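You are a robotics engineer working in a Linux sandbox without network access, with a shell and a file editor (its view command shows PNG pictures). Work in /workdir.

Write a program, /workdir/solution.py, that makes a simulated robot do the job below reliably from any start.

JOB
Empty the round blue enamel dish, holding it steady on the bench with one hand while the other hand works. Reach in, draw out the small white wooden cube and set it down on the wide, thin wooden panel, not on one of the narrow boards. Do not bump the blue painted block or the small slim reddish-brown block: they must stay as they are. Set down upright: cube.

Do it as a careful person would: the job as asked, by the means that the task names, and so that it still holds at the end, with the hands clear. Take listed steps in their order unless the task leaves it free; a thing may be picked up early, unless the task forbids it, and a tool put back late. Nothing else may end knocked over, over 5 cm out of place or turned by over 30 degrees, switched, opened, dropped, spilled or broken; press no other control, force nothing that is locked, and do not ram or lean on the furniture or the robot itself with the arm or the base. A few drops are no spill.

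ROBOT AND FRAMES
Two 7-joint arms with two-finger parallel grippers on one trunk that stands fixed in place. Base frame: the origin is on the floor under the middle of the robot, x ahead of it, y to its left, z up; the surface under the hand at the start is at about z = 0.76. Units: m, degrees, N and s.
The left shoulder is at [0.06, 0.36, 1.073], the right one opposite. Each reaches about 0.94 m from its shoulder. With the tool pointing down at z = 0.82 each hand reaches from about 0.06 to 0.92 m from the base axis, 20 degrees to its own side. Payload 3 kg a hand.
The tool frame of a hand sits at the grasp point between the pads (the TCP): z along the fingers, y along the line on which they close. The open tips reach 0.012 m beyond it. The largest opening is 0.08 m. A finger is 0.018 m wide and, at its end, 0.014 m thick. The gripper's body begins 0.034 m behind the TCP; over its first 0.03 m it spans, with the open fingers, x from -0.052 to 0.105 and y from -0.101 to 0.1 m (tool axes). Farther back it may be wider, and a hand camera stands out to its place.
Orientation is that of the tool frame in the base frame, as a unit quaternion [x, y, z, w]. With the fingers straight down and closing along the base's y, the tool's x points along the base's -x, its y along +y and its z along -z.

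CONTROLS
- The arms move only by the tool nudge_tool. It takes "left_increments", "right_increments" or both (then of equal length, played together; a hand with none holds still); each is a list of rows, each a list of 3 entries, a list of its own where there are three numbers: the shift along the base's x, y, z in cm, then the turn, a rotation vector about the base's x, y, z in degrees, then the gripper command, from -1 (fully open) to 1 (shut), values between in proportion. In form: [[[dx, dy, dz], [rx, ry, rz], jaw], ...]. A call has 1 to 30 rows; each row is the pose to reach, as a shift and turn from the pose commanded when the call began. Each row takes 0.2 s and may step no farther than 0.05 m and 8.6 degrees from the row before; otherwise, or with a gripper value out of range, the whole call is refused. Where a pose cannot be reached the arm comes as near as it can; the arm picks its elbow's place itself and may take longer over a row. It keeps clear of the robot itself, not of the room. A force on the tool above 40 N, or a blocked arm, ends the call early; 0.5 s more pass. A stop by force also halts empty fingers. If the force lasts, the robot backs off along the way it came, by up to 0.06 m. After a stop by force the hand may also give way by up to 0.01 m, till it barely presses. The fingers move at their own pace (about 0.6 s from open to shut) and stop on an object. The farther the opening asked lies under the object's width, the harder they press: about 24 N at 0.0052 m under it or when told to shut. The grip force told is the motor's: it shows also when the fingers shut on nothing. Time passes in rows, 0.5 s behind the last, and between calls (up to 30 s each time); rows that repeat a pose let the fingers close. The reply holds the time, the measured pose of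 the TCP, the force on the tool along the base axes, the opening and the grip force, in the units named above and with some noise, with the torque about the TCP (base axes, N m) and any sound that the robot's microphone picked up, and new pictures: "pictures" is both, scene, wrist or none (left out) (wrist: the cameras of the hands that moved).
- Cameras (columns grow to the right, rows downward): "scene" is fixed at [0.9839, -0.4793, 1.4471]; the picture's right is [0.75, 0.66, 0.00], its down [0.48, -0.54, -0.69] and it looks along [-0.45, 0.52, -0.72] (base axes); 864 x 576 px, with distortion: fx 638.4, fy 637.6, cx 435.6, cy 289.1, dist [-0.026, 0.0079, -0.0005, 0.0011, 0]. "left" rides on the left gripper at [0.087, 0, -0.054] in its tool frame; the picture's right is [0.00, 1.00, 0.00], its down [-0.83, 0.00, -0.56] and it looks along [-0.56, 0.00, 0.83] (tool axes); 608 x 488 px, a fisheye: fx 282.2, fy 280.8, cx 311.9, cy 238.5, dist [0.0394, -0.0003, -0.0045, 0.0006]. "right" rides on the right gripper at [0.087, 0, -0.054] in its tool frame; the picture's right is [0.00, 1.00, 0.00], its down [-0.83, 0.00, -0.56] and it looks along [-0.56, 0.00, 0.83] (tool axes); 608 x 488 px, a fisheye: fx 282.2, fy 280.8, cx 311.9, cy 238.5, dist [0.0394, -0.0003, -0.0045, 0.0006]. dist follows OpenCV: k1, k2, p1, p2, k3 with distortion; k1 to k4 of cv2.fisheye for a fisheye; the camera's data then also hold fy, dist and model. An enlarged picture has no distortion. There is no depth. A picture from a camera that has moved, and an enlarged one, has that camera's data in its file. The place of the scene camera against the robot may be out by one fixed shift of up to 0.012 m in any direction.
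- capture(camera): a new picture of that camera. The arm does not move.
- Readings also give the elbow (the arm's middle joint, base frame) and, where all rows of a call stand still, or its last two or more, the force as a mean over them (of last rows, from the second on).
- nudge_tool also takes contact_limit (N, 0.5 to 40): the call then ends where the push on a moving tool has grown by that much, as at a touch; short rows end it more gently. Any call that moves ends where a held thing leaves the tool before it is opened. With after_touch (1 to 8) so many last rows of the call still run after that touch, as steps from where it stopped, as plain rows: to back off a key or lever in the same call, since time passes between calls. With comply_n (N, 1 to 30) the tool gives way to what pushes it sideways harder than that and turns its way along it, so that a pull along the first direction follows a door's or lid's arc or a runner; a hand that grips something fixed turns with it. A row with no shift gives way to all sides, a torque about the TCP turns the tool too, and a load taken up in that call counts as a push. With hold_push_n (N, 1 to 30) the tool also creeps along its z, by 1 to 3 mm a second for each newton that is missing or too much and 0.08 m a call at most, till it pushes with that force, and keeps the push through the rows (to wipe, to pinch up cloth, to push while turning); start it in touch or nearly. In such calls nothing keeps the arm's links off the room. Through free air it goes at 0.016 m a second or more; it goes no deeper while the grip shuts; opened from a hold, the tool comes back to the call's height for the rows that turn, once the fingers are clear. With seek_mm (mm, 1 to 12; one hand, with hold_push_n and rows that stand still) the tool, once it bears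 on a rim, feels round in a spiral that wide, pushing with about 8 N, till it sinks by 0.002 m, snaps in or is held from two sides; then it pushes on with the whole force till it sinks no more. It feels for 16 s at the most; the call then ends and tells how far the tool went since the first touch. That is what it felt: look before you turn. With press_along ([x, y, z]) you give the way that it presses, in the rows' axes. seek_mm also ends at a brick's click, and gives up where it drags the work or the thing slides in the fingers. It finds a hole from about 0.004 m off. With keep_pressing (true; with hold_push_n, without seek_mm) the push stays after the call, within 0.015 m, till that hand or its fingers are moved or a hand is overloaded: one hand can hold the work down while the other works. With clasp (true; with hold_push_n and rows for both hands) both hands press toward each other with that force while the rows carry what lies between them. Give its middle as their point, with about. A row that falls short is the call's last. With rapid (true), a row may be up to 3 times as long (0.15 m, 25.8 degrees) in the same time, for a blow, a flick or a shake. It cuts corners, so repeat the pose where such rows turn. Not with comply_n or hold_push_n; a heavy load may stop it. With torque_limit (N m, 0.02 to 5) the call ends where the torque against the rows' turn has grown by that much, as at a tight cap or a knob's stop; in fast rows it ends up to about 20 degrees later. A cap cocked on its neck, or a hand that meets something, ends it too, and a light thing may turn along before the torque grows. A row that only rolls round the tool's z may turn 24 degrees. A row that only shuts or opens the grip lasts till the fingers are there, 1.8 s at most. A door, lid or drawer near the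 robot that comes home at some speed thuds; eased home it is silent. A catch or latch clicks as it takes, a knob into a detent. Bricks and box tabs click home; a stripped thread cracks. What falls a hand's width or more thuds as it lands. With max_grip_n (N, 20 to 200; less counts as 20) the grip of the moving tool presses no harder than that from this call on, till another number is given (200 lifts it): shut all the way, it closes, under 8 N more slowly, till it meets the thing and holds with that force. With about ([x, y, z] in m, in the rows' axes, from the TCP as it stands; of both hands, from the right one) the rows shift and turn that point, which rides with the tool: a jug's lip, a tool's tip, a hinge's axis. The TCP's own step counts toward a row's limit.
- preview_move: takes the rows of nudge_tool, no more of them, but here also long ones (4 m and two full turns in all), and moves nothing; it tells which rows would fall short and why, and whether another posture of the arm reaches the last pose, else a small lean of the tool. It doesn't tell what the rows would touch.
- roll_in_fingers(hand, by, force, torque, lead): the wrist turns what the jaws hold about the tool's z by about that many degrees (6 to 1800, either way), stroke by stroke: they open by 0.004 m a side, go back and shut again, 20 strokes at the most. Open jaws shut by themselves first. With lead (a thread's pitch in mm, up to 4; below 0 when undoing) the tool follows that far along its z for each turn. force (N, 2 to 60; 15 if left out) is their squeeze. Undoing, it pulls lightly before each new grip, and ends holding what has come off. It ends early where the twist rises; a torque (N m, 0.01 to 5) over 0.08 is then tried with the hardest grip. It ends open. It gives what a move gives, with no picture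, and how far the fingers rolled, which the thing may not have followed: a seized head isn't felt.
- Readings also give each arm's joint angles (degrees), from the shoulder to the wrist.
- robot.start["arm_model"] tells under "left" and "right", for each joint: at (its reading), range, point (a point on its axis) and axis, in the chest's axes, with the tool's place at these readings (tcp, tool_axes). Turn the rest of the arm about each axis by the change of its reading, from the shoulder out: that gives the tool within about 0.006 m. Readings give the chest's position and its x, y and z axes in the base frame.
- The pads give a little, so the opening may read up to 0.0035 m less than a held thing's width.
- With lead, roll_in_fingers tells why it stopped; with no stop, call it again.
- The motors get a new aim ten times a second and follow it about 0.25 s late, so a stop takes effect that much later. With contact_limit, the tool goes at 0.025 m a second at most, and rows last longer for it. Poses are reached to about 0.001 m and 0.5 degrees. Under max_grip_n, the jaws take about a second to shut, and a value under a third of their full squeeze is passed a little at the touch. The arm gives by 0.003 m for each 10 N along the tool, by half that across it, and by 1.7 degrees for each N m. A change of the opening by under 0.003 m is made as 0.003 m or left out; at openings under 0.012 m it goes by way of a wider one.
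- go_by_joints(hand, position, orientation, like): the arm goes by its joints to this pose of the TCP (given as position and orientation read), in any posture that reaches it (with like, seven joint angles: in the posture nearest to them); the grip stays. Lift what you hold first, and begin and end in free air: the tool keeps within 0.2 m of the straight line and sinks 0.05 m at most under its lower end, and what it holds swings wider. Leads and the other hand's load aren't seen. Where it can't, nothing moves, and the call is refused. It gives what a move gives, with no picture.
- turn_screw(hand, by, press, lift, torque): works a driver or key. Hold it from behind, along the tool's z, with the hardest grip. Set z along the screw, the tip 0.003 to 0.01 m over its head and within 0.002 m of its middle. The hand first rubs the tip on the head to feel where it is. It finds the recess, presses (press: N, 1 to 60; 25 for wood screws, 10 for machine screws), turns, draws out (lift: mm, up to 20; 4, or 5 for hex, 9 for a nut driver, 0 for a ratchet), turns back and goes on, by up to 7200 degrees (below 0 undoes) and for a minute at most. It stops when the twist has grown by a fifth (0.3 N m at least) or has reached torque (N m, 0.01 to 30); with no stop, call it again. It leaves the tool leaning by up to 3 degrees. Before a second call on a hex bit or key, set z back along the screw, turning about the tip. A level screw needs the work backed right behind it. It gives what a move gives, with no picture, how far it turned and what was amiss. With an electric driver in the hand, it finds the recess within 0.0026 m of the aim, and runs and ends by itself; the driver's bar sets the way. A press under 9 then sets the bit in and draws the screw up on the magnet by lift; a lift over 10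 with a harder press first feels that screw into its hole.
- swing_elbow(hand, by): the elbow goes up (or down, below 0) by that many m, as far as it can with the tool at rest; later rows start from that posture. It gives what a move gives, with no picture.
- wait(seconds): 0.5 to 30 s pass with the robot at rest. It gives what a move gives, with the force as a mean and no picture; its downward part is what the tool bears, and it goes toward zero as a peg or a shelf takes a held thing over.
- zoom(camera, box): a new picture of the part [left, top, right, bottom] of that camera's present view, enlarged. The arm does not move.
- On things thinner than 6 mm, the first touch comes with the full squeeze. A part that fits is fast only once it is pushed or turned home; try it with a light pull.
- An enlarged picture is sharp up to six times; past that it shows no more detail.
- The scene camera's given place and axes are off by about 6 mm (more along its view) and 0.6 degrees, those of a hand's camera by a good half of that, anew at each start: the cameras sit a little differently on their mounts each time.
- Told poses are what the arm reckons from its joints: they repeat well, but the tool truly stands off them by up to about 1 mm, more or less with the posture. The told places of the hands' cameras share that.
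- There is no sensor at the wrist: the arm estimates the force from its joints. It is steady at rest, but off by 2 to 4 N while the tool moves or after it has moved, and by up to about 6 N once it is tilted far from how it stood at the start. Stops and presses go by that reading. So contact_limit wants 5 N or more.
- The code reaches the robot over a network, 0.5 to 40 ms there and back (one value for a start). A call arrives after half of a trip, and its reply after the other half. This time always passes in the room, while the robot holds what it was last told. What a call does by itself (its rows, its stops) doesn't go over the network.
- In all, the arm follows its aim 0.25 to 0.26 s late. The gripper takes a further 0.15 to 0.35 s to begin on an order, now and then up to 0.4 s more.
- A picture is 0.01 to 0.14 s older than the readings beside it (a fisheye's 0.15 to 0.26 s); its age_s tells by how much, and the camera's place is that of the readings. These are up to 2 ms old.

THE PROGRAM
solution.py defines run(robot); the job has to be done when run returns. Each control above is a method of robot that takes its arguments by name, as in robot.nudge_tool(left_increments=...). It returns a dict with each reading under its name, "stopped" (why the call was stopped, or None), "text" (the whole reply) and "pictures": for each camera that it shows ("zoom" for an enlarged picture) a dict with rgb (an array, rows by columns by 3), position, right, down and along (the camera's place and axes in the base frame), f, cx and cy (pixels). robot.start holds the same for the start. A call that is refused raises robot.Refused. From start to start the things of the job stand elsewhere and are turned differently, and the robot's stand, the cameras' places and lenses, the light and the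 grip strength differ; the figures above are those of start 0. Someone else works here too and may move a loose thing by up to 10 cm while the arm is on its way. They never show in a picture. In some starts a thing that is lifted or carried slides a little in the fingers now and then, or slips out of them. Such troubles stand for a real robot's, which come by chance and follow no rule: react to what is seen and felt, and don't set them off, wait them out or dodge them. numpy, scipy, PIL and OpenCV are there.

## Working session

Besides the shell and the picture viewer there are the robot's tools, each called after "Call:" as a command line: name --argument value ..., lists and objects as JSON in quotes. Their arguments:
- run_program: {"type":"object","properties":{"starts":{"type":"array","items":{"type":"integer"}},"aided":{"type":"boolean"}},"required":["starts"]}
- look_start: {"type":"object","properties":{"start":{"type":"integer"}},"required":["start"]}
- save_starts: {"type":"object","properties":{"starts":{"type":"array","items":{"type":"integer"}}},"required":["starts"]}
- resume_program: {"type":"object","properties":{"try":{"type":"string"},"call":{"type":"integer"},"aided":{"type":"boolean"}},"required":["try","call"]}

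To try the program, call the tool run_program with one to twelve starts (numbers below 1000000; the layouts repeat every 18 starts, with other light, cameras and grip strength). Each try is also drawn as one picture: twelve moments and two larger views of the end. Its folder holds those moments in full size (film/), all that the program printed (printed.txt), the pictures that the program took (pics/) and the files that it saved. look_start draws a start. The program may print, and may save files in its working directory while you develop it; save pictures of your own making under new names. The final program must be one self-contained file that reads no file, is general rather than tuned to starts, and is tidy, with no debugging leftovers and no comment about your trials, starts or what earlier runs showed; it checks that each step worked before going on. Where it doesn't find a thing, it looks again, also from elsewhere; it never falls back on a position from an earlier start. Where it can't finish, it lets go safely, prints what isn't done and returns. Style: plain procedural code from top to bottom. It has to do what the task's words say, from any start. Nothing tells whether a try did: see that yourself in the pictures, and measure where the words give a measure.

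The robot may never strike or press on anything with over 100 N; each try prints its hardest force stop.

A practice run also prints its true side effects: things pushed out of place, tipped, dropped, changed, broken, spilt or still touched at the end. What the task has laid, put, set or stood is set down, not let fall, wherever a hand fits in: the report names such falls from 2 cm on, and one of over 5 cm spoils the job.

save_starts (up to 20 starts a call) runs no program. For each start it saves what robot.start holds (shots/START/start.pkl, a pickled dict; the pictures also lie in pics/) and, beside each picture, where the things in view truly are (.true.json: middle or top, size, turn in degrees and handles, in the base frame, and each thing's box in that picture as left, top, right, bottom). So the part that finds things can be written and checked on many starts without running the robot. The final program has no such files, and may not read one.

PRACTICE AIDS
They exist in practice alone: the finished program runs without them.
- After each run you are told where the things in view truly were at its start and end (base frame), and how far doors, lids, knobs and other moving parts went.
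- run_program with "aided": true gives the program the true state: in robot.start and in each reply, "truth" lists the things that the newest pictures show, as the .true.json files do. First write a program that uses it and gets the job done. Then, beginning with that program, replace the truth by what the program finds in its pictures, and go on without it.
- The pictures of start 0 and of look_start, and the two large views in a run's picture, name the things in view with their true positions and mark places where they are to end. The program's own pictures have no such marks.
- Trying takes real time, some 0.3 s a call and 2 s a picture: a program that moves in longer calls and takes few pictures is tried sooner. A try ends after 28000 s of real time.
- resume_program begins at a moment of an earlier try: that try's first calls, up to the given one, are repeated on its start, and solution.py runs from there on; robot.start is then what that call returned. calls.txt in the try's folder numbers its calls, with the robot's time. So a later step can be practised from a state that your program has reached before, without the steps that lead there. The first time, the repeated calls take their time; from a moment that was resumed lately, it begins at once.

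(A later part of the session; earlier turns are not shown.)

```bash
cd /workdir && cat solution.py | tail -n +451
```

```text
    cube, up, obstacles = scene["cube"], scene["cube_up"], obstacle_points(scene)
    if is_upright(scene) or np.linalg.norm(cube["centre"] - tipping_spot(scene)) > 0.025:
        return None
    for (lean, middle, width), tilts in itertools.product(jaw_lines(cube), (TIPPING_TILTS, TIPPING_TILTS[::-1])):
        rising_side = np.sign(tilts[0]) * heading(lean)
        if abs(lean - TIPPING_LEAN) < 20 and (up[:2] @ rising_side > 0.7 or up[2] < -0.7):
            position, gap = lift_to(middle + 0.007 * rising_side, cube["top"] - 0.01), width + 0.02
            poses = [(position, leaning(lean, tilt)) for tilt in tilts]
            if all(clearance(pose, hand_boxes(gap), obstacles) > 0.005 and spare_reach("right", pose, 0.04) > 0
                   for pose in poses):
                return {"pose": poses[0], "gap": gap, "landing": poses[1]}
    return None


def plan_landing(scene, grasp, left):
    """The right hand's pose that stands the cube on a free part of the panel, or lays it ready for tipping."""
    cube, panel, obstacles = scene["cube"], scene["panel"], obstacle_points(scene)
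    if is_upright(scene):
        spots = lift_to(panel["centre"] + grid(0, PANEL_HALF - 0.06, 0.015) @ panel["axes"], PANEL_Z).reshape(-1, 3)
        leans = (-90, -105, -120)
    else:
        spots = [lift_to(tipping_spot(scene), BENCH_Z)]
        crosswise = abs(scene["cube_up"][:2] @ heading(grasp["lean"] + 90)) > 0.7
        turns = np.array([line[0] for line in jaw_lines(cube)]) - grasp["lean"]
        leans = (TIPPING_LEAN - turns[np.abs(turns - 90 * crosswise).argmin()],)
    offset = grasp["pose"][0] - lift_to(cube["centre"], cube["top"] - CUBE_HEIGHT)
    boxes, blocks = hand_boxes(grasp["gap"] + 0.01), block_spots(scene)
    best, best_merit = None, 0.0
    for spot in spots:
        free = np.linalg.norm(blocks - spot[:2], axis=1).min(initial=1) - CUBE_WIDTH
        for lean in leans if free > 0.005 else ():
            swing = turn("z", lean - grasp["lean"])
            pose = spot + swing.apply(offset), swing * grasp["pose"][1]
            margins = np.array([free / 0.025, clearance(pose, boxes, obstacles) / 0.008,
                                clearance(pose, boxes, left) / 0.018, spare_reach("right", pose) / 0.008])
            effort = 3 * np.linalg.norm(spot[:2] - cube["centre"]) + 0.3 * swing.magnitude()
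            merit = np.tanh(np.maximum(margins, 0)).prod() / (1 + effort)
            if margins.min() > 0.4 and merit > best_merit:
                best, best_merit = pose, merit
    if best is None:
        raise Setback("no free spot for the cube is in reach")
    return best


def plan_route(scene, grasp, landing, left):
    """Poses that take the cube as straight up as can be, round the left hand and low to above its landing."""
    cube, obstacles, boxes = scene["cube"], obstacle_points(scene), hand_boxes(grasp["gap"] - 0.012)
    start, rotation = grasp["pose"]
    foot = lift_to(cube["centre"], cube["top"] - CUBE_HEIGHT)
    cube_box = [[(-CUBE_WIDTH / 2, CUBE_WIDTH / 2)] * 2 + [(0, CUBE_HEIGHT)]]
    away = lift_to(heading(grasp["lean"]), 0.0)

    def risk(first, second):
        total = np.linalg.norm(second[0] - first[0]) + (second[1] * first[1].inv()).magnitude() / 10
        for share in np.linspace(0, 1, 9)[1:]:
            pose = between(first, second, share)
            swing = pose[1] * rotation.inv()
            carried = pose[0] + swing.apply(foot - start), swing * turn("z", grasp["lean"])
            margins = np.array([clearance(pose, boxes, left) / 0.007, clearance(pose, boxes, obstacles) / 0.003,
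                                clearance(carried, cube_box, obstacles) / 0.002])
            total += np.exp(-margins).sum() + 5 * (margins == 0).sum() + 100 * (margins[0] < 0.7)
        return total

    heights = [RIM_Z + 0.012, RIM_Z + 0.026] + [PANEL_Z + 0.012] * (support(scene, cube["centre"])[0] == "bench")
    routes = []
    for height, back, twist, detour in itertools.product(heights, (0, 0.011, 0.022), (0, -15), (0, 0.04, 0.08)):
        lifted = start + back * away + (height - foot[2]) * UP, turn("z", twist) * rotation
        above = lift_to(landing[0][:2], lifted[0][2]), landing[1]
        via = lifted[0] + 0.25 * (above[0] - lifted[0]) + detour * away, lifted[1]
        poses = [grasp["pose"], lifted, via, above]
        routes.append((sum(map(risk, poses, poses[1:])) + 40 * (height - PANEL_Z) + 80 * back, poses[1:]))
    cost, route = min(routes, key=lambda entry: entry[0])
    if cost > 100:
        raise Setback("there is no way past the left hand")
    return route


# ---------------------------------------------------------------- moving and looking

def drive(rig, hand, pose, gap, step=0.035, **options):
    """Go straight to a pose; tells why the move was stopped, or None."""
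    position, rotation = pose_of(rig["state"], hand)
    shift, spin = pose[0] - position, (pose[1] * rotation.inv()).as_rotvec(degrees=True)
    count = int(np.ceil(max(np.linalg.norm(shift) / step, np.linalg.norm(spin) / 7, 1)))
    jaw = float(1 - 2 * gap / FULL_GAP)
    rows = [[(100 * share * shift).tolist(), (share * spin).tolist(), jaw] for share in np.arange(1, count + 1) / count]
    rig["state"] = rig["robot"].nudge_tool(**{hand + "_increments": rows + rows[-1:]}, **options)
    return rig["state"]["stopped"]


def move(rig, hand, pose, gap, **options):
    """Go to a pose through free air and check that the hand is there."""
    stopped = drive(rig, hand, pose, gap, **options)
    position, rotation = pose_of(rig["state"], hand)
    if stopped or np.linalg.norm(position - pose[0]) > 0.005 or (rotation * pose[1].inv()).magnitude() > 0.05:
        raise Setback(f"the {hand} hand fell short of its pose ({stopped or 'out of reach'})")


def reach_in(rig, hand, pose, gap):
    """Go slowly to a pose among things; a touch well before it is a setback."""
    for _ in range(2):
        drive(rig, hand, pose, gap, contact_limit=TOUCH)
        if np.linalg.norm(pose_of(rig["state"], hand)[0] - pose[0]) < 0.003:
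            return
    raise Setback(f"the {hand} hand met something on its way in")


def set_gap(rig, hand, gap, **options):
    rows = [[[0, 0, 0], [0, 0, 0], float(1 - 2 * gap / FULL_GAP)]] * 3
    rig["state"] = rig["robot"].nudge_tool(**{hand + "_increments": rows}, **options)


def holds(rig, hand, least, most):
    """Whether the fingers press on something of a width in this range."""
    return least < rig["state"][hand + "_finger_gap"] < most and rig["state"][hand + "_grip_force"] > 8


def holds_dish(rig):
    return holds(rig, "left", 0.0008, 0.008)


def holds_cube(rig):
    return holds(rig, "right", 0.025, 0.055)


def look(rig, camera):
    rig["state"] = dict(rig["state"], pictures=rig["robot"].capture(camera=camera)["pictures"])
    return make_view(rig["state"], camera, rig["shifts"])


def look_closer(rig, camera, point):
    """An enlarged view round a point."""
    centre = project(look(rig, camera), point)
    box = np.concatenate([centre - 50, centre + 50]).astype(int).tolist()
    picture = rig["robot"].zoom(camera=camera, box=box)["pictures"]["zoom"]
    return make_view(dict(rig["state"], pictures={camera: picture}), camera, rig["shifts"])


def calibrate(rig, hand):
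    """Learn where a wrist camera sits, trying against other backgrounds if need be."""
    for _ in range(3):
        shift = find_camera_shift(rig["state"], hand)
        if shift is not None:
            rig["shifts"][hand] = shift
            return
        position = pose_of(rig["state"], hand)[0]
        move(rig, hand, (position + [-0.04, np.sign(position[1]) * 0.03, 0], DOWN), FULL_GAP)
        look(rig, hand)
    rig["shifts"][hand] = np.zeros(3)


def locate_dish(rig):
    """The dish's rough place, from any camera and then from over other parts of the bench."""
    for spot in (None, (0.45, -0.15), (0.65, -0.15), (0.55, -0.35)):
        if spot:
            move(rig, "right", (lift_to(spot, 1.03), DOWN), FULL_GAP)
        for camera in ("right", "left", "scene"):
            dish = find_dish(look(rig, camera), (0.55, 0.0), (0.3, 0.4))
            if dish is not None:
                return dish
    raise Setback("the dish was not found")


def measure_cube(rig, scene, near, reach):
    """Measure the cube, and the dish round it, with the right camera from above."""
    view, (place, height) = look(rig, "right"), support(scene, near)
    dish = find_dish(view, scene["dish"], 0.01) if place == "dish" else None
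    if dish is not None:
        scene["dish"] = dish
    scene["cube"] = find_cube(view, near, reach, height + CUBE_HEIGHT)
    return scene["cube"]


def confirm_cube(rig, scene, spot):
    """Look down on a spot from close by; tells whether the cube was made out there."""
    offsets = (-0.005, -0.045, 0.93), (-0.03, -0.06, 0.95), (0.0, -0.09, 0.92), (-0.09, -0.05, 0.95)
    for pose in viewpoints(lift_to(spot, 0.0), offsets):
        move(rig, "right", pose, NARROW_GAP)
        if measure_cube(rig, scene, spot, 0.03):
            return True
    return False


def survey(rig, scene):
    """Look for dish, panel and cube with the right camera, from several places if need be; tells if all were found."""
    origin, dish, panel = scene["dish"], None, None
    offsets = (0.07, -0.18, 1.03), (0.11, -0.27, 1.06), (0.11, -0.09, 1.06), (-0.02, -0.16, 1.0)
    for pose in viewpoints(lift_to(origin, 0.0), offsets):
        move(rig, "right", pose, NARROW_GAP)
        view = look(rig, "right")
        if dish is None:
            dish = origin if holds_dish(rig) else find_dish(view, origin, 0.13)
        panel = panel or find_panel(view, origin + [0.1, 0], 0.3) or (holds_dish(rig) and scene["panel"])
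        spot = spot_cube(view, origin + [0.1, -0.04], (0.24, 0.3))
        if dish is not None and panel and spot is not None:
            scene.update(dish=dish, panel=panel)
            if confirm_cube(rig, scene, spot):
                return True
    return False


def sense_cube_up(rig, scene):
    """Which way the cube's own top faces, by its rings now and at first sight; tells whether they could be read."""
    cube, rings = scene["cube"], None
    middle = lift_to(cube["centre"], cube["top"] - CUBE_HEIGHT / 2)
    for pose in viewpoints(middle, lift_to(0.19 * heading([-100, -150, -125, -75, -50]), 0.1)):
        move(rig, "right", pose, NARROW_GAP)
        rings = find_rings(look_closer(rig, "right", middle), cube)
        if rings:
            break
    first = scene.setdefault("first_rings", rings)
    scene["cube_up"] = UP
    if rings and first:
        ways = np.vstack([UP, -UP, lift_to(heading(cube["faces"]), 0.0)])
        misfit = np.abs(np.abs(ways @ rings[0]) - abs(first[0] @ UP)) + np.abs(ways @ rings[1] - first[1] @ UP)
        scene["cube_up"] = ways[misfit.argmin()]
    return bool(rings and first)


# ---------------------------------------------------------------- the job

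def is_wound_up(rig, hand):
    """Whether the first and third joints of an arm have turned far against each other."""
    angles = rig["state"][hand + "_joint angles"]
    return abs(angles[0] - angles[2]) > 120


def park(rig, hand, pose, gap):
    """Go to a pose high over the bench, and unwind the shoulder there if need be."""
    drive(rig, hand, pose, gap)
    if is_wound_up(rig, hand) and rig["state"][hand + "_position"][2] > RIM_Z + 0.13:
        robot = rig["robot"]
        rig["state"] = robot.go_by_joints(hand=hand, position=pose[0].tolist(), orientation=pose[1].as_quat().tolist(),
                                          like=robot.start[hand + "_joint angles"])
    if np.linalg.norm(pose_of(rig["state"], hand)[0] - pose[0]) > 0.01:
        raise Setback(f"the {hand} hand has not reached its place of rest")


def park_left(rig, dish):
    """Let go of the dish if it is held, and take the left hand up and aside."""
    pose = pose_of(rig["state"], "left")
    if pose[0][2] < RIM_Z + 0.06:
        set_gap(rig, "left", RIM_GAP)
        move(rig, "left", backed(pose, 0, 0.03), RIM_GAP)
        move(rig, "left", backed(pose, 0.04, 0.09), RIM_GAP)
    aside = lift_to(dish + [0.02, 0.24], 1.0), pinch_pose(dish, 45)[1]
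    if np.linalg.norm(pose[0] - aside[0]) > 0.02:
        park(rig, "left", aside, RIM_GAP)


def free_right(rig):
    """Lower and let go of what the right hand holds, and draw the hand back from the bench."""
    position, rotation = pose_of(rig["state"], "right")
    if holds_cube(rig):
        drive(rig, "right", (lift_to(position[:2], BENCH_Z + 0.02), rotation), 0, contact_limit=TOUCH)
        set_gap(rig, "right", rig["state"]["right_finger_gap"] + 0.012)
    if position[2] < RIM_Z + 0.1:
        drive(rig, "right", backed(pose_of(rig["state"], "right"), WAY_IN, 0.02), rig["state"]["right_finger_gap"])
    if rig["state"]["right_position"][2] < RIM_Z + 0.05:
        raise Setback("the right hand has not come away from the bench")


def park_right(rig, dish):
    free_right(rig)
    park(rig, "right", (lift_to(dish + [0.02, -0.22], 1.0), leaning(-90, 43)), NARROW_GAP)


def hold_dish(rig, scene):
    """Pinch the rim with the left hand, after a close look at where the dish is now."""
    bearing, dish = plan_pinch(scene), scene["dish"]
    park_right(rig, dish)
    park_left(rig, dish)
    for back, rise in ((0.04, 0.09), (0.0, 0.035)):
        move(rig, "left", backed(pinch_pose(dish, bearing), back, rise), RIM_GAP)
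        seen = find_dish(look(rig, "left"), dish, 0.03)
        if seen is None or np.linalg.norm(seen - dish) > 0.012:
            raise Setback("the dish is not where it was")
        dish = seen
    move(rig, "left", backed(pinch_pose(dish, bearing), 0, 0.015), RIM_GAP)
    reach_in(rig, "left", pinch_pose(dish, bearing), RIM_GAP)
    set_gap(rig, "left", 0, max_grip_n=20)
    if not holds_dish(rig):
        raise Setback("the left hand missed the rim")
    scene["dish"] = dish


def grip_cube(rig, grasp):
    move(rig, "right", backed(grasp["pose"], 0.04), grasp["gap"])
    reach_in(rig, "right", grasp["pose"], grasp["gap"])
    set_gap(rig, "right", 0)
    if not holds_cube(rig):
        raise Setback("the right hand missed the cube")


def carry_cube(rig, route, landing, gap):
    """Carry the cube along a route, lower it till it stands and open the fingers."""
    for pose in route:
        move(rig, "right", pose, 0, step=0.025)
        if not holds_cube(rig):
            raise Setback("the cube has left the fingers")
    heights = [landing[0][2]]
    for _ in range(4):
        touched = drive(rig, "right", backed(landing, 0, -0.012), 0, contact_limit=TOUCH)
        height = rig["state"]["right_position"][2]
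        if not holds_cube(rig):
            raise Setback("the cube has left the fingers")
        if touched and np.abs(np.array(heights) - height).min() < 0.004:
            set_gap(rig, "right", gap + 0.008)
            return
        heights.append(height)
    raise Setback("nothing was felt under the cube")


def shift_cube(rig, scene, grasp):
    """Look at the cube closely, take it and set it down at its next place."""
    left_pose = pose_of(rig["state"], "left")
    move(rig, "right", backed(grasp["pose"], WAY_IN, 0.02), grasp["gap"])
    for _ in range(3):
        aim = backed(grasp["pose"], 0.07)
        move(rig, "right", aim, grasp["gap"])
        grasp = measure_cube(rig, scene, scene["cube"]["centre"], 0.015) and best_grasp(grasp_options(scene), left_pose)
        if not grasp:
            raise Setback("the cube can't be taken as it was seen")
        if (grasp["pose"][1] * aim[1].inv()).magnitude() < 0.25:
            break
    left = surface_points(left_pose, hand_boxes(0.003), 0.01)
    landing = plan_landing(scene, grasp, left)
    route = plan_route(scene, grasp, landing, left)
    grip_cube(rig, grasp)
    carry_cube(rig, route, landing, grasp["gap"])


def tip_cube(rig, scene, tipping):
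    """Lift the lying cube a little, turn it about the line on which the fingers close and set it down again."""
    ends = tipping["pose"], tipping["landing"]
    left = surface_points(pose_of(rig["state"], "left"), hand_boxes(0.003), 0.01)
    if min(clearance(backed(pose, back, 0.02), hand_boxes(tipping["gap"]), left)
           for pose in ends for back in (0, WAY_IN / 2, WAY_IN)) < 0.01:
        park_left(rig, scene["dish"])
    move(rig, "right", backed(tipping["pose"], 0.04, 0.08), tipping["gap"])
    grip_cube(rig, tipping)
    carry_cube(rig, [backed(pose, 0, 0.022) for pose in ends], tipping["landing"], tipping["gap"])


def do_job(rig, scene):
    """Each pass looks at the bench anew and takes the next step; tells whether the cube was seen to end upright."""
    for hand in ("left", "right"):
        calibrate(rig, hand)
    scene["dish"] = locate_dish(rig)
    set_down = False
    for _ in range(PASSES):
        try:
            if is_wound_up(rig, "right"):
                park_right(rig, scene["dish"])
            free_right(rig)
            if not holds_dish(rig):
                park_left(rig, scene["dish"])
            if not survey(rig, scene):
                park_left(rig, scene["dish"])
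                raise Setback("the dish, the panel and the cube were not all made out")
            rings_read = sense_cube_up(rig, scene)
            spot, tipping = scene["cube"]["centre"], plan_tipping(scene)
            grasp = best_grasp(grasp_options(scene), pose_of(rig["state"], "left"))
            if is_upright(scene) and edge_room(scene["panel"], spot) > 0.035 and (set_down or not grasp):
                return rings_read
            if support(scene, spot)[0] == "dish" and not (holds_dish(rig) and grasp):
                hold_dish(rig, scene)
            elif tipping:
                tip_cube(rig, scene, tipping)
            elif grasp:
                set_down = False
                shift_cube(rig, scene, grasp)
                set_down = True
            else:
                park_left(rig, scene["dish"])
                raise Setback("there is no room to take the cube")
        except (Setback, rig["robot"].Refused) as setback:
            print("Trying again:", setback)
    raise Setback("too many steps have failed")


def run(robot):
    rig, scene = {"robot": robot, "state": robot.start, "shifts": {}}, {}
    try:
        if do_job(rig, scene):
            print("The dish is empty and the cube stands upright on the panel.")
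        else:
            print("The dish is empty and the cube is on the panel; whether it is upright could not be seen.")
    except (Setback, robot.Refused) as trouble:
        print("Not done: the cube has not been seen upright on the panel;", trouble)
    for withdraw in (park_right, park_left) if "dish" in scene else ():
        try:
            withdraw(rig, scene["dish"])
        except (Setback, robot.Refused) as trouble:
            print("Not done: a hand is not clear;", trouble)
```

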